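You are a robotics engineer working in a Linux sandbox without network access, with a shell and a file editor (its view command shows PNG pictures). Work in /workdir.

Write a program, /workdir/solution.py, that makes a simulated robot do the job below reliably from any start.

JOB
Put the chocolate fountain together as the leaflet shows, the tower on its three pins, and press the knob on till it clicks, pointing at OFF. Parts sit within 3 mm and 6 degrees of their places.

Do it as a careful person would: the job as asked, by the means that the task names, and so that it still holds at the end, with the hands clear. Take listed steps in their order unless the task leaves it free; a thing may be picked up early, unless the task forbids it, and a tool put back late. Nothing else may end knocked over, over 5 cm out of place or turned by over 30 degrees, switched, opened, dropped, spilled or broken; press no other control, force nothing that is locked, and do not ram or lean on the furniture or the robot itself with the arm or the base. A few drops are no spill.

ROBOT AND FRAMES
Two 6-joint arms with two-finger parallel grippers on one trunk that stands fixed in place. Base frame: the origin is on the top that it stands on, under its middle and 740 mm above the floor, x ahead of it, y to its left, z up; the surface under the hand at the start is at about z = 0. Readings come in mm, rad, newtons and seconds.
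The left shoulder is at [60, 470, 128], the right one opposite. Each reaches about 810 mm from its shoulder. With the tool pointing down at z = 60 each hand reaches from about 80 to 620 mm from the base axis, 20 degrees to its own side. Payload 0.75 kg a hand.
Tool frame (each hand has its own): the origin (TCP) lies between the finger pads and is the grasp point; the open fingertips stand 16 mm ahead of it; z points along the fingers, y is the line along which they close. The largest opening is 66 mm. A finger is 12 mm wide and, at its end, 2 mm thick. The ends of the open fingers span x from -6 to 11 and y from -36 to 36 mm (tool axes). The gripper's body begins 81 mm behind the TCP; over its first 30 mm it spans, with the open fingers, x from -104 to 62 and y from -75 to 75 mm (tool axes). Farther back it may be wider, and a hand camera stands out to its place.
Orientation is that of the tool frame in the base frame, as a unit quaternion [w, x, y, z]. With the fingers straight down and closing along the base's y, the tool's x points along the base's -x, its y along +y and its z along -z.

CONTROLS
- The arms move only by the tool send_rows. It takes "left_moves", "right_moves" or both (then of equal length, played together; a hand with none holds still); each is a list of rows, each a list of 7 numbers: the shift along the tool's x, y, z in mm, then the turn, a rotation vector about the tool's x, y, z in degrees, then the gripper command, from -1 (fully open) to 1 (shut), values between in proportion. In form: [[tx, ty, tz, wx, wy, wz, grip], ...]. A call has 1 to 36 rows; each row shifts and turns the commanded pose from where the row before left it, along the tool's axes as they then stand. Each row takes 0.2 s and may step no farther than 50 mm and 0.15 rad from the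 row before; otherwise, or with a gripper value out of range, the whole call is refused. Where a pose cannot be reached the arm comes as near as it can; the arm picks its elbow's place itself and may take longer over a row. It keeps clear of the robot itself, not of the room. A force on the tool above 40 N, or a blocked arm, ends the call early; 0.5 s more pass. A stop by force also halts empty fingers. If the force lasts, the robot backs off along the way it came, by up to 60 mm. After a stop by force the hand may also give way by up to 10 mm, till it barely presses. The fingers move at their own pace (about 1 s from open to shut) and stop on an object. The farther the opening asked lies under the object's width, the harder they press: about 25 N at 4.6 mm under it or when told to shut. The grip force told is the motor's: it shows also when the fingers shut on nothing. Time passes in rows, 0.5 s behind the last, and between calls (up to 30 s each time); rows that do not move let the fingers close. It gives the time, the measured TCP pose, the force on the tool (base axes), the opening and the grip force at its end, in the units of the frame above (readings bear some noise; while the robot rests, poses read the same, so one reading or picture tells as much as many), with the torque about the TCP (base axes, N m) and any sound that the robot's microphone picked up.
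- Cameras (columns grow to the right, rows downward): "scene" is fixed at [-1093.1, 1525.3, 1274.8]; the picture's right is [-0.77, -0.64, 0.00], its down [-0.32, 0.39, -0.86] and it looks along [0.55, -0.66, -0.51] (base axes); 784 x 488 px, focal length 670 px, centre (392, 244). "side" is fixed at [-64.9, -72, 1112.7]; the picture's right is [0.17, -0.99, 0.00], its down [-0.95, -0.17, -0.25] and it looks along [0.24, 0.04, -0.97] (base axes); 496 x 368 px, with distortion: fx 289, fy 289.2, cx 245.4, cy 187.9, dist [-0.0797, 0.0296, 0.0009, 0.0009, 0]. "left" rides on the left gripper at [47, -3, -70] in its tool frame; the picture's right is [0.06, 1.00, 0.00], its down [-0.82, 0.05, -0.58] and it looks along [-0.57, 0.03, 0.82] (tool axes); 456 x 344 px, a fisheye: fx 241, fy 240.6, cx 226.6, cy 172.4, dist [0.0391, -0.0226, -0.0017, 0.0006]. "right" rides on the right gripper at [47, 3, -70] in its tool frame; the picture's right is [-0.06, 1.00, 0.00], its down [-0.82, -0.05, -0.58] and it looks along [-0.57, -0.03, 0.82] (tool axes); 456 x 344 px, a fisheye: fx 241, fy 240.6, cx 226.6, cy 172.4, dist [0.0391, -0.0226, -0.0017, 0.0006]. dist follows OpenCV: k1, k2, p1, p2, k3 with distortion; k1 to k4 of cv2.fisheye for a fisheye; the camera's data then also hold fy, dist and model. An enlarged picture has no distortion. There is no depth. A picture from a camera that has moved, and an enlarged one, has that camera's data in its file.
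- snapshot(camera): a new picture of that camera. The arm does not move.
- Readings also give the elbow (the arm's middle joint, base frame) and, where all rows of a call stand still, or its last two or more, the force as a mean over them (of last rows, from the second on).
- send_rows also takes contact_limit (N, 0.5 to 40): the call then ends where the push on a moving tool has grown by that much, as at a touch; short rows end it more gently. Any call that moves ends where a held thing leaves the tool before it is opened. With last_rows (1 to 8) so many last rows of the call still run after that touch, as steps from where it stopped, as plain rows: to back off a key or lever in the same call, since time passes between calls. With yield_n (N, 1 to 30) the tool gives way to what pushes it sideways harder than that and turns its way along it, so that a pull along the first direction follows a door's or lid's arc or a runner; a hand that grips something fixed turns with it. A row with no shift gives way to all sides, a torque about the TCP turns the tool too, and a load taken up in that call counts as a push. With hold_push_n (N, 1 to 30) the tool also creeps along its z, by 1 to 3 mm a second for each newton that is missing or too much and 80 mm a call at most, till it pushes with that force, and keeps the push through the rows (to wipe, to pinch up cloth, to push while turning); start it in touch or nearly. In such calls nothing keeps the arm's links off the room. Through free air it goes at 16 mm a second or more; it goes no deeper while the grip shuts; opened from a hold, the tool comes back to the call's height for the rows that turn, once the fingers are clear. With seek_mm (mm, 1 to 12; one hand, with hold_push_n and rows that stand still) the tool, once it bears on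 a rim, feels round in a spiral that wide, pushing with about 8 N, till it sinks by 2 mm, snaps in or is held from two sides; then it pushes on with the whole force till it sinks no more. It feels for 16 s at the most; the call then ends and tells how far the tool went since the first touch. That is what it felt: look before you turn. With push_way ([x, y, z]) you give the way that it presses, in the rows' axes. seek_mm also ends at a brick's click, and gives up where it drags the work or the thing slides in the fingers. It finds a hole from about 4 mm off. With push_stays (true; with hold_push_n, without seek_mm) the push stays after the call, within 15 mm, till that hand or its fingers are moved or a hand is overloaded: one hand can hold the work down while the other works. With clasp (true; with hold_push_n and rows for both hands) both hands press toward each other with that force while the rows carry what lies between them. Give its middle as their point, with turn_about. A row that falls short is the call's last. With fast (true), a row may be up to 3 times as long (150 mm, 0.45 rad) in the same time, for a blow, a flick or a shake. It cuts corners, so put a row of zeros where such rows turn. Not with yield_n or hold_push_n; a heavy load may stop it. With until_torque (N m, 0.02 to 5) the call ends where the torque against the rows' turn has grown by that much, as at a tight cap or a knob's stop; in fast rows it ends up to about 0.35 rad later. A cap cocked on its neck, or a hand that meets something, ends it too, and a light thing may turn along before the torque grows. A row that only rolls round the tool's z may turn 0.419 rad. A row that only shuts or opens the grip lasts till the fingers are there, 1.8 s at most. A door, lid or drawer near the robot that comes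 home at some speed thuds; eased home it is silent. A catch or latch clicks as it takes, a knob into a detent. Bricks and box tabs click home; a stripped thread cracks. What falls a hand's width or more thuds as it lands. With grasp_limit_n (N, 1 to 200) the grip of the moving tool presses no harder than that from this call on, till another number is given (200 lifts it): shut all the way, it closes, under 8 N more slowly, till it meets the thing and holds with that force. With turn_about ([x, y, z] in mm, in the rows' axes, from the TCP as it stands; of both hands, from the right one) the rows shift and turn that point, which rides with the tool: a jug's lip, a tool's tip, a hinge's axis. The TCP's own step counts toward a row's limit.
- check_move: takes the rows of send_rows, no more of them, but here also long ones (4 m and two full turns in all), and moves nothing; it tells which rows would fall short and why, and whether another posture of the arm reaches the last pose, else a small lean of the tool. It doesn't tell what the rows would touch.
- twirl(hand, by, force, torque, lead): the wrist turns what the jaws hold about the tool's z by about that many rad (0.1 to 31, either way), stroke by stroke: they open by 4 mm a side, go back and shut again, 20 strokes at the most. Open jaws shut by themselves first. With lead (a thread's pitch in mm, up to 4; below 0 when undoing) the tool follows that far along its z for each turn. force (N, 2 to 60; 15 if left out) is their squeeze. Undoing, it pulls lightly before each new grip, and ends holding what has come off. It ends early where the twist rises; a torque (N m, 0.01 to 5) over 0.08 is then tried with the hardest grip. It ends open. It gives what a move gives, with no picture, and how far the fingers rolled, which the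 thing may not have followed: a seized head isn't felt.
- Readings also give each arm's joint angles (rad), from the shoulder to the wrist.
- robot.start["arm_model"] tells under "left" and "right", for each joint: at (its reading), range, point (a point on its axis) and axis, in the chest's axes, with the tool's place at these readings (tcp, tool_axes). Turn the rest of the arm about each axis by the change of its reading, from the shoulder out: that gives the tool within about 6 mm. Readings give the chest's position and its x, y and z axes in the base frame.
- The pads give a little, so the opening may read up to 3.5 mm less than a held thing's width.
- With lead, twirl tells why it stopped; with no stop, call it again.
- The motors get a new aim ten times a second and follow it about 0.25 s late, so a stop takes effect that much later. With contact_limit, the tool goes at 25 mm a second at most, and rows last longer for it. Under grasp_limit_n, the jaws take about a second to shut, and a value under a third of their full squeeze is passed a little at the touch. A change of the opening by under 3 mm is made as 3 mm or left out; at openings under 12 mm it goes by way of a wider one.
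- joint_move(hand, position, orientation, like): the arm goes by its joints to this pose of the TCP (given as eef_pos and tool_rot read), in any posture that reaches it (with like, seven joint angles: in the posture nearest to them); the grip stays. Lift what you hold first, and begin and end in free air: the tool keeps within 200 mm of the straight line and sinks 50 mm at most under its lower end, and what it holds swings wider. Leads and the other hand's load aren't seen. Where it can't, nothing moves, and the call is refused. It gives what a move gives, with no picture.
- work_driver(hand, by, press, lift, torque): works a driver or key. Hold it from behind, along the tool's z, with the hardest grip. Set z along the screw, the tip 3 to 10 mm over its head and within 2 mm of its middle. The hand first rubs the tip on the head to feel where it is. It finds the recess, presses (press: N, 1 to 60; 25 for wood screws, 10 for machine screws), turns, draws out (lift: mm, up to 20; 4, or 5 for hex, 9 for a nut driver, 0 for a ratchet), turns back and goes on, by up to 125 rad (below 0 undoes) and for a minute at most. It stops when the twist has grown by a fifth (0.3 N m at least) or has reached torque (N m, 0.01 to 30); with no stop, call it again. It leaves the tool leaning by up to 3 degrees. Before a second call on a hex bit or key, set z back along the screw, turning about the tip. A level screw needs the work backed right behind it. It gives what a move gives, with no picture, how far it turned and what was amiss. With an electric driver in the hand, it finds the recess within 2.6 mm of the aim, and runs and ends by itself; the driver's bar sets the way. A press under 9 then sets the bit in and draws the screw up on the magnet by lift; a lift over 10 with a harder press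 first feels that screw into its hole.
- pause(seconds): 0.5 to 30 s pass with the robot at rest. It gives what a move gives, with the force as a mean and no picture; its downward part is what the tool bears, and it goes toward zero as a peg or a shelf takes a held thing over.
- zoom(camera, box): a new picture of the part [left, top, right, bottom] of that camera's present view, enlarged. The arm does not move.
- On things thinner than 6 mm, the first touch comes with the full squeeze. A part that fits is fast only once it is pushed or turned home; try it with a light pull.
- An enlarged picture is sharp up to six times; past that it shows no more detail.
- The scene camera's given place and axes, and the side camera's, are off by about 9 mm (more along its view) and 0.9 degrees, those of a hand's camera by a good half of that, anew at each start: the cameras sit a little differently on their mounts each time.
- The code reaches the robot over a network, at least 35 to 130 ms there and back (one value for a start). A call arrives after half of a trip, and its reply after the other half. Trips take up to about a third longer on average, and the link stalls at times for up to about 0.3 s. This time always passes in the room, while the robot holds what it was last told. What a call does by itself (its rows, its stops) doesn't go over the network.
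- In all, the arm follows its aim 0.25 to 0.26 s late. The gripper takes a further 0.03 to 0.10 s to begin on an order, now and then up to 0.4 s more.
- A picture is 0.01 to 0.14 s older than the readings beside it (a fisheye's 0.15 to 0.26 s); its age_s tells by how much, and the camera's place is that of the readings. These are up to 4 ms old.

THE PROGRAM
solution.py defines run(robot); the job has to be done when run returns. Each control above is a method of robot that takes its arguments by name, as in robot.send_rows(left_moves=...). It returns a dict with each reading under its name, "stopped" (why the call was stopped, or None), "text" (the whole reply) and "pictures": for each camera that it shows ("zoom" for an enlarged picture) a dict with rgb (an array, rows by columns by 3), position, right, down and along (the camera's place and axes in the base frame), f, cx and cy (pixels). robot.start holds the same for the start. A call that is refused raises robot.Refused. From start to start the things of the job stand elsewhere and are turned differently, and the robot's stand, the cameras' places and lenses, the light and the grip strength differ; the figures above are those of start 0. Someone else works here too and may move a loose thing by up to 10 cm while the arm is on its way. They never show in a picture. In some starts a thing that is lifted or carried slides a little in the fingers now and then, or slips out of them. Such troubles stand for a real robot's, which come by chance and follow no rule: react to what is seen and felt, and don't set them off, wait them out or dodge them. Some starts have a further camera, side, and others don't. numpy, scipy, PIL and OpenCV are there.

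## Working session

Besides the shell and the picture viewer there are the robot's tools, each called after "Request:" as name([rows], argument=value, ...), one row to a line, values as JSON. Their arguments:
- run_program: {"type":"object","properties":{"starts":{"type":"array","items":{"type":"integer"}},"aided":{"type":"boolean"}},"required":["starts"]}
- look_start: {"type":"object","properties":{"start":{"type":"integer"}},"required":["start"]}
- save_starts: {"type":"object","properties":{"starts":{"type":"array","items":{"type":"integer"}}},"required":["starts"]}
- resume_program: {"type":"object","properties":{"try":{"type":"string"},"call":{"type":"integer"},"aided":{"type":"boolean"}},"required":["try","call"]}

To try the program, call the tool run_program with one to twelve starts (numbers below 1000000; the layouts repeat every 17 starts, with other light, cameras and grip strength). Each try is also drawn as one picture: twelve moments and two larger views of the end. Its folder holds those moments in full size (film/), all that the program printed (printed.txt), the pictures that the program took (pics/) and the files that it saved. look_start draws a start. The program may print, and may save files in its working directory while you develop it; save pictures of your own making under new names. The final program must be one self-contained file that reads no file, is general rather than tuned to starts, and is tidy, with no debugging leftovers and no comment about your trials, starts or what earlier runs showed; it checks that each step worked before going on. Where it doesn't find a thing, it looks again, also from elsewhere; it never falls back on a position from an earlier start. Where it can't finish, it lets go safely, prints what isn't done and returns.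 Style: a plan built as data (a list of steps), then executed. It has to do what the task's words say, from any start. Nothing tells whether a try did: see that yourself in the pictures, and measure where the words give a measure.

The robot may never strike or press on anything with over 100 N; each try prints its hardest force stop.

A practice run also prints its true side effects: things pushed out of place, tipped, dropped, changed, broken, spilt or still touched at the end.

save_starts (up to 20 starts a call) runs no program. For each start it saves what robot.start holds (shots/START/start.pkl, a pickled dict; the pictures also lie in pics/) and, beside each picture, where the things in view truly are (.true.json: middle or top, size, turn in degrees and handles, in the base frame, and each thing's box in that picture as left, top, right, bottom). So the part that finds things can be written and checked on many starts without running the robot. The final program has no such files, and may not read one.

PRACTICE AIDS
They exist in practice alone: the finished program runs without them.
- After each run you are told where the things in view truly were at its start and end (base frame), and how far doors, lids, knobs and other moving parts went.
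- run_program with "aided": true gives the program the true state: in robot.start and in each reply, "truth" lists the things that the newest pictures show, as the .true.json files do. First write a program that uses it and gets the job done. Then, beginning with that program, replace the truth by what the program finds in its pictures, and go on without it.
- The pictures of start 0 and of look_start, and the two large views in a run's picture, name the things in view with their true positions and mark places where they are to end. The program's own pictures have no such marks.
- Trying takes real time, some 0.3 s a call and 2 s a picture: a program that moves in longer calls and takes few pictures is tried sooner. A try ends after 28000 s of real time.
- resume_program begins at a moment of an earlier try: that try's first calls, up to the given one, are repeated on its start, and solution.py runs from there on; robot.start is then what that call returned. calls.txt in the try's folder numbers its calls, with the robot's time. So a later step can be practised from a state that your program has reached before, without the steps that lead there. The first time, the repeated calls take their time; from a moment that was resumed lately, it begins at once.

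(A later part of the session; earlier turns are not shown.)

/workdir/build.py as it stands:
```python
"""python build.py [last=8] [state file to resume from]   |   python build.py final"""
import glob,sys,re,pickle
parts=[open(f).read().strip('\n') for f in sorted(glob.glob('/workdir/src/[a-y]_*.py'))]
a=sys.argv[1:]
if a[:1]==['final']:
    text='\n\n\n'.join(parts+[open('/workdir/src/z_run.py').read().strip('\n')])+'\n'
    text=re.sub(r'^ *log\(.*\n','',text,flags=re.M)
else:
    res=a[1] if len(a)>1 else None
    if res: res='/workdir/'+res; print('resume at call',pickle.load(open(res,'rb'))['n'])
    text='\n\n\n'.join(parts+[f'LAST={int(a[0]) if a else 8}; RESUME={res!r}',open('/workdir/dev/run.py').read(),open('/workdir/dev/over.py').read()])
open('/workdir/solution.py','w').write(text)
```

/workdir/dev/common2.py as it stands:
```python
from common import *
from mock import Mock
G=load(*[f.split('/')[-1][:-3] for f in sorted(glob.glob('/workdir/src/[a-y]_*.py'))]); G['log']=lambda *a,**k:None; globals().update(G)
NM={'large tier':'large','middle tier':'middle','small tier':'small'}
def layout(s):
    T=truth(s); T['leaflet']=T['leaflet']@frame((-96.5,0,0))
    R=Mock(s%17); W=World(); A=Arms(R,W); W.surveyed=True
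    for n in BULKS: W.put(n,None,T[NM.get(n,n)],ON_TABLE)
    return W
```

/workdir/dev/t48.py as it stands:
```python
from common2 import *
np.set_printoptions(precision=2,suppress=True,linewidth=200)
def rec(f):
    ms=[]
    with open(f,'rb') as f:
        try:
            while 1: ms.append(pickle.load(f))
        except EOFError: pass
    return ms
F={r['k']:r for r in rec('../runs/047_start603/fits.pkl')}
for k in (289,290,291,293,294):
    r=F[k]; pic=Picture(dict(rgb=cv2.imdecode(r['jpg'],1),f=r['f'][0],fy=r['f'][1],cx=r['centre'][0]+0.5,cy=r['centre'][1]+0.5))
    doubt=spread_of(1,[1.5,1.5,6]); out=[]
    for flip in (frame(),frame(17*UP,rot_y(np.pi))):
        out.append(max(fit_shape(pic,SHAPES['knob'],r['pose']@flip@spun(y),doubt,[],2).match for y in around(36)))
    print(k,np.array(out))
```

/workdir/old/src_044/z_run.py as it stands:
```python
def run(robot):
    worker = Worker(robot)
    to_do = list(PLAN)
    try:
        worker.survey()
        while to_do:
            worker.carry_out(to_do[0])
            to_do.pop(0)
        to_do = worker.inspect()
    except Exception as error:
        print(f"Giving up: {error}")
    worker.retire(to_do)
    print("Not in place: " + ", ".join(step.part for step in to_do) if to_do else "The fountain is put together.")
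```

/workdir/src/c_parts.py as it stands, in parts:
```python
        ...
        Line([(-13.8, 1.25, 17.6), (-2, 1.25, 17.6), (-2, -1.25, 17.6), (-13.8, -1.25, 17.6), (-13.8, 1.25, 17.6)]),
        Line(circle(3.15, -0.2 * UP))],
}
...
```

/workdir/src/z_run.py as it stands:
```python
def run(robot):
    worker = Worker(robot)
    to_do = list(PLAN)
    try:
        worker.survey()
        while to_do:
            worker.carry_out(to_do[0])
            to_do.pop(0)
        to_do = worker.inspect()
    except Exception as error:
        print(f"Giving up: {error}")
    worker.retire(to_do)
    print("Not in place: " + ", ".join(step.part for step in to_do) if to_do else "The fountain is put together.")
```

```bash
cd /workdir && sed -i 's/Line(circle(3.15, -0.2 \* UP))\]/Line(circle(3.15, -0.2 * UP), -UP)]/' src/c_parts.py && grep -n "circle(3.15" src/c_parts.py && : > dev/over.py && python build.py >/dev/null; cd dev && (time timeout 250 python t48.py) 2>&1 | tail -15; cat t43.py | head -50; cat t45.py | head -40
```

```text
48:        Line(circle(3.15, -0.2 * UP), -UP)],
289 [0.85 0.87]
290 [0.57 0.66]
291 [0.6  0.68]
293 [0.6  0.73]
294 [0.5  0.61]

real	0m12.774s
user	0m12.896s
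sys	0m0.068s
from common2 import *
def shuffled(s,rng,amount=100):
    W=layout(s)
    for st in PLAN:
        n=st.part
        for _ in range(200):
            d=polar(amount*np.sqrt(rng.uniform()),rng.uniform(0,7)); P=shifted(W.pose(n),d)@upright(0*UP,rng.uniform(-3.14,3.14))
            p=P[:3,3]*[1,1,0]+10*UP; r=50 if n=='auger' else footprint(n)
            room=Room(W,'left',without=[n,'stand'] if n=='auger' else [n])
            free=min(room.free(np.array([p+h*UP]),room.obstacles+room.feet)[0] for h in (0,20))-r
            if free>25 and p[0]+r<room.wall-25 and p[0]>-30: break
        else: continue
        W.put(n,None,P,ON_TABLE)
        if n=='auger': W.put('stand',None,shifted(P,-12*UP),ON_TABLE)
    return W
if __name__=='__main__':
  for seed in range(int(sys.argv[1]),int(sys.argv[2])):
    rng=np.random.default_rng(seed); W=shuffled(seed%17,rng); out=[]; t=time.time()
    for side in SIDES: W.joints[side]=HOME.copy()
    for st in PLAN:
        at=W.pose(st.part)[:2,3].round().astype(int).tolist()
        for k in range(4):
            try:
                m=Chooser(W,st,None).choose(); side=m.grasp.side
                tool=W.pose(st.part)@m.grasp.pose
                Room(W,side).route(W.joints_for(side,hover(tool)))
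                W.joints[side]=W.joints_for(side,shifted(tool,LIFT*UP)); W.put(st.part,side,inv(m.grasp.pose),ON_TABLE)
                goal=W.pose(m.onto)@m.seat@m.grasp.pose
                first=behind(goal) if st.clicks and m.onto else shifted(goal,(st.height if m.onto else LIFT)*UP)
                Room(W,side,m.grasp.width).route(W.joints_for(side,first))
                W.put(st.part,None,W.pose(m.onto)@m.seat,ON_TABLE)
                W.joints[side]=W.joints_for(side,behind(goal) if m.onto else hover(goal))
                Room(W,side,m.grasp.opening).route(HOME); W.joints[side]=HOME.copy()
            except Trouble as e:
                out.append(f'{st.part}{at}:FAIL({str(e)[:14]})'); W.put(st.part,None,W.pose(st.onto)@upright(st.seat,0),ON_TABLE)
                for side in SIDES: W.joints[side]=HOME.copy()
                break
            if m.onto: break
            out.append(st.part[:2]+'>')
        else: out.append(f'{st.part}{at}:FAIL(loop)'); W.put(st.part,None,W.pose(st.onto)@upright(st.seat,0),ON_TABLE)
    print(seed,seed%17,round(time.time()-t),' '.join(out),flush=True)
from common2 import *
def play(W,st,keyed):
    out=[]
    for k in range(4):
        try:
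            m=Chooser(W,st,None).choose(by_table=not keyed); side=m.grasp.side; keyed=True
            tool=W.pose(st.part)@m.grasp.pose
            out.append(f"{side[0]}{np.degrees(np.arccos(-m.grasp.pose[2,2])):.0f}/{np.degrees(np.arccos(-tool[2,2])):.0f}")
            Room(W,side).route(W.joints_for(side,hover(tool)))
            W.joints[side]=W.joints_for(side,shifted(tool,LIFT*UP)); W.put(st.part,side,inv(m.grasp.pose),ON_TABLE)
            goal=W.pose(m.onto)@m.seat@m.grasp.pose
            first=behind(goal) if st.clicks and m.onto else shifted(goal,(st.height if m.onto else LIFT)*UP)
            Room(W,side,m.grasp.width).route(W.joints_for(side,first))
            S=W.pose(m.onto)@m.seat; out[-1]+=f"g{S[2,3]:.0f}"*bool(not m.onto and S[2,3]); S[2,3]*=bool(m.onto); W.put(st.part,None,S,ON_TABLE)
            W.joints[side]=W.joints_for(side,behind(goal) if m.onto else hover(goal))
            Room(W,side,m.grasp.opening).route(HOME); W.joints[side]=HOME.copy()
        except Trouble as e: return False,' '.join(out)+f' FAIL({str(e)[:14]})'
        if m.onto: return True,' '.join(out)
    return False,'loop'
if __name__=='__main__':
  parts=sys.argv[3].split(',')
  for seed in range(int(sys.argv[1]),int(sys.argv[2])):
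    rng=np.random.default_rng(seed); line=[]
    for k,st in enumerate(PLAN):
        if st.part.split()[0] not in parts: continue
        W=layout(seed%17); t=time.time()
        for side in SIDES: W.joints[side]=HOME.copy()
        for s in PLAN[:k]: W.put(s.part,None,W.pose(s.onto)@upright(s.seat,0),ON_TABLE)
        a,b=W.pose(st.part)[:3,3]*[1,1,0],W.pose('base')[:3,3]*[1,1,0]
        for _ in range(500):
            P=frame(a+(b-a)*rng.uniform(0,1)+polar(rng.uniform(0,90),rng.uniform(0,7)))@lying(st.part)[rng.integers(36)]
            room=Room(W,'left',without=[st.part])
            if room.free(part_balls(st.part,P)[:,:3],room.obstacles+room.feet).min()>20: break
        W.put(st.part,None,P,ON_TABLE)
        ok,txt=play(W,st,st.part not in ROLLING)
        line.append(f"{st.part[:2]}{'+' if ok else '-'}[{txt}]{time.time()-t:.0f}s")
    print(seed,' '.join(line),flush=True)
```

```bash
cd /workdir && cp -r src old/src_048 && python build.py final && wc -l solution.py && awk 'length>130' solution.py | wc -l && python -m pyflakes solution.py 2>&1 | head; cd dev && (timeout 500 python t43.py 0 17 > /tmp/t43.txt 2>&1 &) ; sleep 1; cat ../build.py
```

```text
2033 solution.py
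1
python3.13: No module named pyflakes
"""python build.py [last=8] [state file to resume from]   |   python build.py final"""
import glob,sys,re,pickle
parts=[open(f).read().strip('\n') for f in sorted(glob.glob('/workdir/src/[a-y]_*.py'))]
a=sys.argv[1:]
if a[:1]==['final']:
    text='\n\n\n'.join(parts+[open('/workdir/src/z_run.py').read().strip('\n')])+'\n'
    text=re.sub(r'^ *log\(.*\n','',text,flags=re.M)
else:
    res=a[1] if len(a)>1 else None
    if res: res='/workdir/'+res; print('resume at call',pickle.load(open(res,'rb'))['n'])
    text='\n\n\n'.join(parts+[f'LAST={int(a[0]) if a else 8}; RESUME={res!r}',open('/workdir/dev/run.py').read(),open('/workdir/dev/over.py').read()])
open('/workdir/solution.py','w').write(text)
```

```bash
cd /workdir && sed -n 1,520p solution.py
```

```text
from collections import namedtuple
from contextlib import suppress
from itertools import islice, product

import cv2
import numpy as np
from scipy.linalg import block_diag
from scipy.sparse.csgraph import dijkstra
from scipy.spatial import ConvexHull
from scipy.spatial.distance import cdist
from scipy.spatial.transform import Rotation

# ----------------------------------------------------------------------------------------------
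# Poses: 4 x 4 matrices, millimetres and radians
# ----------------------------------------------------------------------------------------------

UP = np.array([0.0, 0.0, 1.0])
norm = np.linalg.norm
inv = np.linalg.inv
rad = np.radians


def rot(vector):
    return cv2.Rodrigues(np.asarray(vector, float).reshape(3))[0]


def rotvec(matrix):
    return Rotation.from_matrix(matrix[:3, :3]).as_rotvec()


def rot_x(a):
    c, s = np.cos(a), np.sin(a)
    return np.array([[1, 0, 0], [0, c, -s], [0, s, c]])


def rot_y(a):
    c, s = np.cos(a), np.sin(a)
    return np.array([[c, 0, s], [0, 1, 0], [-s, 0, c]])


def rot_z(a):
    c, s = np.cos(a), np.sin(a)
    return np.array([[c, -s, 0], [s, c, 0], [0, 0, 1]])


def frame(position=(0, 0, 0), axes=np.eye(3)):
    pose = np.eye(4)
    pose[:3, :3] = axes
    pose[:3, 3] = position
    return pose


def upright(position, yaw=0.0):
    return frame(position, rot_z(yaw))


def spun(yaw):
    return frame(axes=rot_z(yaw))


def nudge(six):
    """The pose of a shift and a rotation vector."""
    return frame(six[:3], rot(six[3:]))


def six_of(pose):
    return np.concatenate([pose[:3, 3], rotvec(pose)])


def adjoint(pose):
    """Carries a small shift and turn from a pose's own frame into the outer one."""
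    axes = pose[:3, :3]
    return np.block([[axes, np.cross(pose[:3, 3], axes.T).T], [np.zeros((3, 3)), axes]])


def spread_of(shift, turn):
    """A covariance from standard deviations in mm and degrees, one or three of each."""
    return np.diag(np.concatenate([np.ones(3) * shift, np.ones(3) * rad(turn)]) ** 2)


def apply(pose, points):
    return np.asarray(points, float) @ pose[:3, :3].T + pose[:3, 3]


def shifted(pose, shift):
    return frame(pose[:3, 3] + shift, pose[:3, :3])


def unit(v):
    return v / (norm(v, axis=-1, keepdims=True) + 1e-12)


def wrap(angle, period=2 * np.pi):
    return (angle + period / 2) % period - period / 2


def heading(v):
    return np.arctan2(v[1], v[0])


def yaw_of(pose):
    return np.arctan2(pose[1, 0] - pose[0, 1], pose[0, 0] + pose[1, 1])


def lean_of(pose):
    return np.arccos(np.clip(pose[2, 2], -1, 1))


def polar(radius, angle, z=0.0):
    return np.array([radius * np.cos(angle), radius * np.sin(angle), z])


def around(count):
    return np.arange(count) * 2 * np.pi / count


# ----------------------------------------------------------------------------------------------
# Shapes: each tells its edges as seen from an eye, and which points it hides from that eye
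# ----------------------------------------------------------------------------------------------


class Turned:
    """A solid of revolution. The profile runs counter-clockwise through (radius, height, sharp)."""

    def __init__(self, profile, at=(0, 0, 0)):
        self.at = np.array(at, float)
        self.a = np.array(profile, float)[:, :2]
        self.sharp = np.array(profile)[:, 2]
        self.b = np.roll(self.a, -1, axis=0)
        self.length = norm(self.b - self.a, axis=1)
        self.along = (self.b - self.a) / self.length[:, None]
        self.out = np.column_stack([self.along[:, 1], -self.along[:, 0]])

    def edges(self, eye, step):
        """Points, their tangents and outward directions."""
        eye = eye - self.at
        reach, bearing = np.hypot(eye[0], eye[1]) + 1e-9, heading(eye)
        found = []
        for i, (r, z) in enumerate(self.a):
            before, after = self.out[i - 1], self.out[i]
            if r > 0 and self.sharp[i] >= 0:
                phi = np.linspace(0, 2 * np.pi, max(12, int(2 * np.pi * r / step)), endpoint=False)
                view = np.column_stack([reach * np.cos(phi - bearing) - r, np.full(len(phi), eye[2] - z)])
                front = [view @ n > 0 for n in (before, after)]
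                phi = phi[front[0] | front[1] if self.sharp[i] else front[0] ^ front[1]]
                found.append((np.tile([r, z], (len(phi), 1)), phi, None, unit(before + after)))
            if after[0] > 0.05 and self.sharp[i] >= 0:
                cosine = (r - after[1] * (eye[2] - z) / after[0]) / reach
                count = int(self.length[i] / step + 0.5)
                if abs(cosine) < 1 and count:
                    rz = self.a[i] + np.outer((np.arange(count) + 0.5) / count, self.b[i] - self.a[i])
                    for side in (-1, 1):
                        found.append((rz, np.full(count, bearing + side * np.arccos(cosine)), self.along[i], after))
        points, tangents, outward = [], [], []
        for rz, phi, along, out in found:
            radial = np.column_stack([np.cos(phi), np.sin(phi), 0 * phi])
            points.append(self.at + radial * rz[:, :1] + UP * rz[:, 1:])
            tangents.append(np.cross(UP, radial) if along is None else radial * along[0] + UP * along[1])
            outward.append(radial * out[0] + UP * out[1])
        return np.vstack(points), np.vstack(tangents), np.vstack(outward)

    def hides(self, eye, points):
        p = points - self.at
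        d = unit(eye - points)
        far = norm(eye - points, axis=1)[:, None]
        nr, nz = self.out.T
        level = (self.out * self.a).sum(1)
        rest = level - nz * p[:, 2:]
        qa = nr ** 2 * (d[:, :2] ** 2).sum(1)[:, None] - (nz * d[:, 2:]) ** 2
        qb = nr ** 2 * (d[:, :2] * p[:, :2]).sum(1)[:, None] + rest * nz * d[:, 2:]
        qc = nr ** 2 * (p[:, :2] ** 2).sum(1)[:, None] - rest ** 2
        root = np.sqrt(np.maximum(qb ** 2 - qa * qc, 0))
        qa = np.where(np.abs(qa) < 1e-12, 1e-12, qa)
        hidden = np.zeros(len(points), bool)
        for t in ((-qb - root) / qa, (-qb + root) / qa):
            r = np.hypot(p[:, :1] + t * d[:, :1], p[:, 1:2] + t * d[:, 1:2]) - self.a[:, 0]
            z = p[:, 2:] + t * d[:, 2:] - self.a[:, 1]
            s = r * self.along[:, 0] + z * self.along[:, 1]
            hidden |= ((t > 0.3) & (t < far) & (np.abs(r * nr + z * nz) < 1e-3) & (s >= 0) & (s <= self.length)).any(1)
        return hidden


class Block:
    """The convex hull of some corners; unless it is drawn, it only hides things."""

    def __init__(self, corners, drawn=True):
        self.corners = np.array(corners, float)
        hull = ConvexHull(self.corners)
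        self.planes = np.unique(hull.equations.round(5), axis=0)
        self.middle = (self.corners.min(0) + self.corners.max(0)) / 2
        self.radius = norm(self.corners - self.middle, axis=1).max()
        self.lines = []
        for face, (simplex, neighbours) in enumerate(zip(hull.simplices, hull.neighbors)):
            for k, other in enumerate(neighbours):
                normals = hull.equations[[face, other], :3]
                if drawn and other > face and normals[0] @ normals[1] < 0.999:
                    self.lines.append((*self.corners[np.delete(simplex, k)], normals))

    def edges(self, eye, step):
        found = [np.zeros((0, 9))]
        for a, b, normals in self.lines:
            front = normals @ (eye - a) > 0
            count = int(norm(b - a) / step + 0.5)
            if count and (front.any() if normals[0] @ normals[1] < 0.8 else front[0] != front[1]):
                points = a + np.outer((np.arange(count) + 0.5) / count, b - a)
                found.append(np.hstack([points, np.tile([*unit(b - a), *unit(normals.sum(0))], (count, 1))]))
        return np.hsplit(np.vstack(found), 3)

    def hides(self, eye, points):
        start = points @ self.planes[:, :3].T + self.planes[:, 3]
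        rate = (self.planes[:, :3] @ eye + self.planes[:, 3]) - start
        t = -start / np.where(np.abs(rate) < 1e-9, 1e-9, rate)
        enter = np.where(rate < 0, t, 0).max(1).clip(0, None)
        leave = np.where(rate >= 0, t, 1).min(1).clip(None, 1)
        return leave - enter > 1e-3

    def distance(self, points):
        """At least how far the points lie outside."""
        distance = norm(points - self.middle, axis=1) - self.radius
        near = distance < 100
        distance[near] = np.maximum(distance[near], (points[near] @ self.planes[:, :3].T + self.planes[:, 3]).max(1))
        return distance


class Line:
    """An edge along some points that belongs to no solid; seen only from the side it faces."""

    def __init__(self, points, faces=UP):
        self.points, self.faces = np.array(points, float), np.array(faces, float)

    def edges(self, eye, step):
        run = np.concatenate([[0], np.cumsum(norm(np.diff(self.points, axis=0), axis=1))])
        count = max(int(run[-1] / step), min(8, len(run)))
        at = (np.arange(count) + 0.5) / count * run[-1]
        k = np.searchsorted(run, at) - 1
        tangents = unit(self.points[k + 1] - self.points[k])
        points = self.points[k] + tangents * (at - run[k])[:, None]
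        seen = (eye - points) @ self.faces >= 0
        return points[seen], tangents[seen], np.tile(self.faces, (seen.sum(), 1))

    def hides(self, eye, points):
        return np.zeros(len(points), bool)


class Flight:
    """The auger's thin screw blade, told by its upper outer edge."""

    def __init__(self, radius, pitch, turns, top, end_angle):
        self.radius, self.pitch, self.top, self.end_angle = radius, pitch, top, end_angle
        self.bottom = top - turns * pitch
        rim = np.array([polar(radius, end_angle + (z - top) / pitch * 2 * np.pi, z)
                        for z in np.linspace(self.bottom, top, 36 * turns)])
        self.line = Line(np.vstack([rim, polar(0.45 * radius, end_angle, top)]), UP * 0)

    def edges(self, eye, step):
        points, tangents, _ = self.line.edges(eye, step)
        outward = unit(points * [1, 1, 0])
        far_side = (unit(eye - points) * outward).sum(1) < 0
        lower = np.where(far_side == (eye[2] > points[:, 2]), 0, 1.2)
        return points - np.outer(lower, UP), tangents, 4 * outward

    def hides(self, eye, points):
        d = unit(eye - points)
        slant = (d[:, :2] ** 2).sum(1) + 1e-6
        middle = -(points[:, :2] * d[:, :2]).sum(1) / slant
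        half = np.sqrt(np.maximum(middle ** 2 - ((points[:, :2] ** 2).sum(1) - self.radius ** 2) / slant, 0))
        t = middle[:, None] + half[:, None] * np.linspace(-1, 1, 16)
        p = points[:, None] + t[:, :, None] * d[:, None]
        angles = np.unwrap(np.arctan2(p[..., 1], p[..., 0])) - self.end_angle
        turns = (p[..., 2] - self.top) / self.pitch - angles / (2 * np.pi)
        inside = (t > 2) & (p[..., 2] > self.bottom) & (p[..., 2] < self.top)
        return ((np.diff(np.floor(turns)) != 0) & inside[:, 1:] & inside[:, :-1]).any(1)


def circle(radius, centre, count=24):
    return np.array([polar(radius, a) for a in np.linspace(0, 2 * np.pi, count + 1)]) + centre


def box(x, y, z):
    return np.array([(a, b, c) for a in x for b in y for c in z], float)


def rounded(x, y, radius, z):
    """The closed outline of a rectangle with round corners."""
    corners = [(x[1] - radius, y[1] - radius), (x[0] + radius, y[1] - radius),
               (x[0] + radius, y[0] + radius), (x[1] - radius, y[0] + radius)]
    points = [polar(radius, (k + i / 4) * np.pi / 2) + (*c, z) for k, c in enumerate(corners) for i in range(5)]
    return np.array(points + points[:1])


# ----------------------------------------------------------------------------------------------
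# The fountain's parts and the hand. A part's origin lies on its axis, at its foot.
# ----------------------------------------------------------------------------------------------

THIRDS = rad([0, 120, 240])
PIN_CIRCLE = 30.8
SHAFT = np.array([-112.1, 0.0, 0.0])


def tier(skirt, collar, height):
    neck = height - 11.5
    return [Turned([(skirt - 4, 0, -1), (skirt, 0.65, 1), (0.67 * skirt + 0.33 * collar, 0.655 * neck, 0), (collar, neck, 1),
                    (collar, height, 1), (collar - 3.73, height, 1), (collar - 3.73, neck - 2, 1)])]


def slab(x, y, radius, bottom, top):
    return Block(np.vstack([rounded(x, y, radius, z) for z in (bottom, top - 0.5)]))


SHAPES = {
    "base": [
        Turned([(0, 6, 0), (70.4, 6, 0), (70.9, 9, 0), (72.1, 18, 0), (68.1, 33, 0), (64.3, 48, 0), (62.7, 54.6, 0),
                (60.7, 57.8, 0), (54.3, 57.8, -1), (54.3, 60.7, 1), (11.85, 60.7, 1), (11.85, 69.75, 1), (9.9, 72, 0),
                (0, 72, 0)]),
        Block(np.vstack([box((-4.47, 4.47), (-4.47, 4.47), (72, 88.7)), box((-3.6, 3.6), (-3.6, 3.6), (90,))])),
        slab((-145.9, -40), (-37.85, 37.85), 11.8, 5.25, 28.2),
        Turned([(0, 29.2, 0), (2.88, 29.2, 0), (2.88, 40.7, 1), (1.95, 41.7, 0), (0, 41.7, 0)], SHAFT)],
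    "basin": [
        Turned([(13, 0, 0), (54.2, 0, 1), (86, 33.7, 1), (80.8, 34, 1), (53.3, 4, 1), (13, 4, 1)]),
        *(Turned([(0, 4, 0), (5.1, 4, 1), (5.1, 12.2, 1), (2.65, 12.2, 0), (2.65, 23.1, 0), (0.5, 25.8, 0), (0, 25.8, 0)],
                 polar(PIN_CIRCLE, a)) for a in THIRDS)],
    "auger": [
        Turned([(0, 0, 0), (10.9, 0, 1), (10.9, 21.3, 1), (4.47, 21.3, 0), (4.47, 155.5, 0), (1.25, 160, 0), (0, 160, 0)]),
        Flight(11, 20.57, 6, 147.3, rad(-90))],
    "tower": [
        Turned([(12.4, 0, 1), (40, 0, 1), (40, 4, 1), (24.25, 4, 0), (24.25, 62.3, 1), (21.3, 62.3, 0), (21.3, 100.2, 1),
                (18.3, 100.2, 0), (18.3, 134.3, 1), (15.35, 134.3, 0), (15.35, 166, 1), (12.4, 166, 1)]),
        *(Line(circle(3.6, polar(PIN_CIRCLE, a, 4))) for a in THIRDS)],
    "large tier": tier(62, 25.5, 38),
    "middle tier": tier(50, 22.5, 34),
    "small tier": tier(39, 19.5, 30),
    "crown": [
        Turned([(16, 0, 0), (19.5, 0, 1), (19.5, 14, 0), (29, 28, 1), (27.1, 28, 1), (11.9, 15.2, 1), (11.9, 12, -1),
                (16, 12, -1)])],
    "knob": [
        Turned([(0, 0, 0), (14.6, 0, 1), (14.95, 13, 0), (14.25, 17, 1), (0, 17, 0)]),
        Line([(-13.8, 1.25, 17.6), (-2, 1.25, 17.6), (-2, -1.25, 17.6), (-13.8, -1.25, 17.6), (-13.8, 1.25, 17.6)]),
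        Line(circle(3.15, -0.2 * UP), -UP)],
}
RIDGES = {"knob": [Line([polar(15.05, a, 1), polar(15.05, a, 13)], polar(1, a)) for a in around(24)]}

STAND_HEIGHT = 12.0
STAND = slab((-35, 35), (-35, 35), 8.2, -STAND_HEIGHT, 0.4)     # in the frame of the auger on it
BOARD = np.array([(x, y, z) for x, z in ((0, 0), (134, 265)) for y in (-210, 210)], float)
SHAPES["leaflet"] = [Block(np.vstack([BOARD, BOARD + (1, 0, 0)]))]


def drum(*rings):
    return Block([polar(radius * 1.02, a, z) for radius, z in rings for a in around(16)], drawn=False)


BULKS = {   # convex wrappings, for keeping clear
    "base": [drum((72, 0), (72, 20), (62, 61)), drum((12, 61), (12, 72), (6, 90)),
             Block(box((-146, -40), (-38, 38), (0, 29.2)), drawn=False)],
    "basin": [drum((53.4, 0), (70, 17), (86, 34))],
    "stand": [drum((45, 0), (45, 12))],
    "auger": [drum(*((11, z) for z in range(0, 151, 25)), (2, 160))],
    "tower": [drum((40, 0), (40, 4)), drum((24.5, 4), (24.5, 33), (24.5, 62), (21.5, 100), (18.5, 134), (15.4, 166))],
    "large tier": [drum((62, 0), (50, 17.5), (25.5, 27)), drum((25.5, 27), (25.5, 38))],
    "middle tier": [drum((50, 0), (41, 15), (22.5, 23)), drum((22.5, 23), (22.5, 34))],
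    "small tier": [drum((39, 0), (32.5, 12), (19.5, 19)), drum((19.5, 19), (19.5, 30))],
    "crown": [drum((19.5, 0), (29, 28))],
    "knob": [drum((14.5, 0), (14.5, 17))],
    "leaflet": [Block(np.vstack([BOARD, box((193,), (-210, 210), (0, 265))]), drawn=False)],
}
ROBOT_BULKS = [(frame(), drum((60, 0), (60, 110), (35, 250))), (frame((-50, 0, 250)), drum((45, 0), (45, 900)))]
ARM_FOOT = [drum((110, -128), (110, -105)), drum((70, -105), (70, 0)),
            Block(box((-180, 0), (-48, 48), (-128, -65)), drawn=False)]

TIP = np.array([4.8, 0.0, 16.0])    # between the fingers' ends, in the tool's frame
HAND_SHAPE = [Block(box((-25, 25), (-78, 78), (-125, -76)), drawn=False),
              Block(box((-40, 66), (-25, 25), (-240, -66)), drawn=False)]


def finger_shape(gap):
    """The fingers in the tool's frame: their wedges are drawn, their roots only hide things."""
    solids = []
    for side in (1, -1):
        def at(*offsets):
            return [side * (gap / 2 + offset) for offset in offsets]
        solids += [
            Block(np.vstack([box((-0.2, 9.8), at(-0.2, 0.8), (16,)), box((-15.6, 17.6), at(4, 20.1), (-26,))])),
            Block(np.vstack([box((-16, 18.3), at(3, 20.5), (-24,)), box((-29, 22), at(4, 24), (-45, -75))]), drawn=False),
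            Block(np.vstack([box((18,), at(4, 22), (-32, -75)), box((31,), at(5, 25), (-44, -59))]), drawn=False)]
    return solids


# ----------------------------------------------------------------------------------------------
# Pictures, and fitting a shape's edges to them
# ----------------------------------------------------------------------------------------------

PIXEL_CENTRE = 0.5
EDGE_HALF = 0.12    # the slope at which an edge counts by half


class Picture:
    """One picture with its lens. Points are given in the camera's frame."""

    def __init__(self, data):
        self.rgb = np.ascontiguousarray(data["rgb"])
        self.size = np.array(self.rgb.shape[1::-1])
        self.f = np.array([data["f"], data.get("fy", data["f"])])
        self.centre = np.array([data["cx"], data["cy"]]) - PIXEL_CENTRE
        self.bend = data["dist"] if data.get("model") == "fisheye" else None
        self.levels = {}

    def project(self, points):
        points = np.atleast_2d(points)
        if self.bend is None:
            return points[:, :2] / np.maximum(points[:, 2:], 1e-3) * self.f + self.centre
        r = norm(points[:, :2], axis=1) + 1e-9
        angle = np.arctan2(r, points[:, 2]).clip(0, 1.5)
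        bent = angle * np.polyval([*self.bend[::-1], 1], angle ** 2)
        return points[:, :2] * (bent / r)[:, None] * self.f + self.centre

    def holds(self, pixels, margin=3):
        inside = ((pixels >= margin) & (pixels <= self.size - 1 - margin)).all(1)
        return inside if self.bend is None else inside & (norm((pixels - self.centre) / self.f, axis=1) < 1.05)

    def slopes(self, level):
        """The colour slopes at 1 / 2**level of the size, with their direction as a doubled angle."""
        if level not in self.levels:
            image = np.sqrt(self.rgb.astype(np.float32) + 4)
            for _ in range(level):
                image = cv2.pyrDown(image)
            image = cv2.GaussianBlur(image, (0, 0), 0.9 if level == 0 else 0.5)
            gx, gy = (cv2.Sobel(image, cv2.CV_32F, *order, scale=0.125) for order in ((1, 0), (0, 1)))
            self.levels[level] = np.dstack([(gx * gx - gy * gy).sum(2), (2 * gx * gy).sum(2)])
        return self.levels[level]

    def edge_profiles(self, level, pixels, normals, reach):
        """How much of an edge there is at each step along the normals."""
        steps = np.arange(-reach, reach + 1)[None, :, None]
        line = pixels[:, None] / 2 ** level + steps * normals[:, None]
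        tangents = normals[:, None, ::-1] * [-1, 1]
        slopes = sum(cv2.remap(self.slopes(level), (line + k * tangents).astype(np.float32), None, cv2.INTER_LINEAR)
                     for k in (-1.5, 0, 1.5)) / 3
        doubled = np.column_stack([normals[:, 0] ** 2 - normals[:, 1] ** 2, 2 * normals[:, 0] * normals[:, 1]])
        return np.sqrt(np.maximum((slopes * doubled[:, None]).sum(2), 0))


def clearness(slope):
    return slope ** 2 / (slope ** 2 + EDGE_HALF ** 2)


def hidden(shape, pose, points):
    """Which points of the camera's frame a shape at this pose hides from the camera."""
    back = inv(pose)
    local = apply(back, points)
    return np.any([solid.hides(back[:3, 3], local) for solid in shape], axis=0)


class Outline:
    """The edges of a shape that one picture should show, with the shape at a pose in the camera's frame."""

    def __init__(self, picture, shape, pose, others, spacing=5):
        self.picture = picture
        eye = inv(pose)[:3, 3]
        step = np.clip(spacing * norm(eye) / picture.f[0], 0.8, 8)
        points, tangents, outward = (np.vstack(a) for a in zip(*(solid.edges(eye, step) for solid in shape)))
        seen = apply(pose, points)
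        keep = (seen[:, 2] > 15) & picture.holds(picture.project(seen))
        points, tangents, lifted = points[keep], tangents[keep], apply(pose, points + 0.12 * outward)[keep]
        keep = np.ones(len(points), bool)
        for other, other_pose in [(shape, pose), *others]:
            keep[keep] = ~hidden(other, other_pose, lifted[keep])
        self.points, self.tangents = points[keep], tangents[keep]

    def pixels(self, pose):
        return self.picture.project(apply(pose, self.points))

    def normals(self, pose):
        along = unit(self.picture.project(apply(pose, self.points + 0.05 * self.tangents)) - self.pixels(pose))
        return along[:, ::-1] * [-1, 1]

    def rates(self, pose):
        """How the pixels move with each of the pose's six freedoms."""
        pixels = self.pixels(pose)
        return np.dstack([(self.pixels(pose @ nudge(1e-4 * e)) - pixels) / 1e-4 for e in np.eye(6)])

    def find_edges(self, pose, level, reach):
        """Offsets (pixels) and weights of the edges that cross each point's normal."""
        profile = self.picture.edge_profiles(level, self.pixels(pose), self.normals(pose), reach + 1)
        before, here, after = profile[:, :-2], profile[:, 1:-1], profile[:, 2:]
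        peak = (here > before) & (here >= after)
        fine = 0.5 * (before - after) / np.minimum(before - 2 * here + after, -1e-9)
        return (np.arange(-reach, reach + 1) + np.where(peak, fine, 0)) * 2 ** level, peak * clearness(here)

    def shifts(self, pose, level, reach, count):
        """The shifts across the picture, up to some pixels, at which the outline meets most edges."""
        slopes = self.picture.slopes(level)
        reach = int(reach / 2 ** level) + 1
        pad = reach + 2
        pixels = np.round(self.pixels(pose) / 2 ** level).astype(int) + pad
        normals = self.normals(pose)
        bins = np.round(np.arctan2(normals[:, 1], normals[:, 0]) / np.pi * 12).astype(int) % 12
        score = np.zeros((2 * reach + 1,) * 2, np.float32)
        for b in np.unique(bins):
            doubled = np.float32([np.cos(b * np.pi / 6), np.sin(b * np.pi / 6)])
            across = np.maximum(slopes @ doubled - 0.5 * norm(slopes, axis=2), 0)
            answer = np.pad(across / (across + 2 * EDGE_HALF ** 2), pad, constant_values=0.1)
            for u, v in pixels[bins == b]:
                score += answer[v - reach:v + reach + 1, u - reach:u + reach + 1]
        v, u = np.nonzero(score >= cv2.dilate(score, np.ones((5, 5))))
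        best = np.argsort(-score[v, u])[:count]
        best = best[score[v, u][best] >= 0.75 * score.max()]
        return (np.column_stack([u, v])[best] - reach) * 2.0 ** level


class Fit:
    """A shape's pose in the camera's frame, drawn from a guess with a spread onto the edges of a picture."""

    def __init__(self, picture, shape, guess, spread, others=(), pose=None):
        self.picture, self.shape, self.others = picture, shape, others
        self.guess, self.prior = guess, inv(spread + np.diag([1e-4] * 3 + [1e-8] * 3))
        self.pose = guess if pose is None else pose
        self.information = np.zeros((6, 6))
        self.pull = np.zeros(6)
        self.match, self.count = 0.0, 0
```

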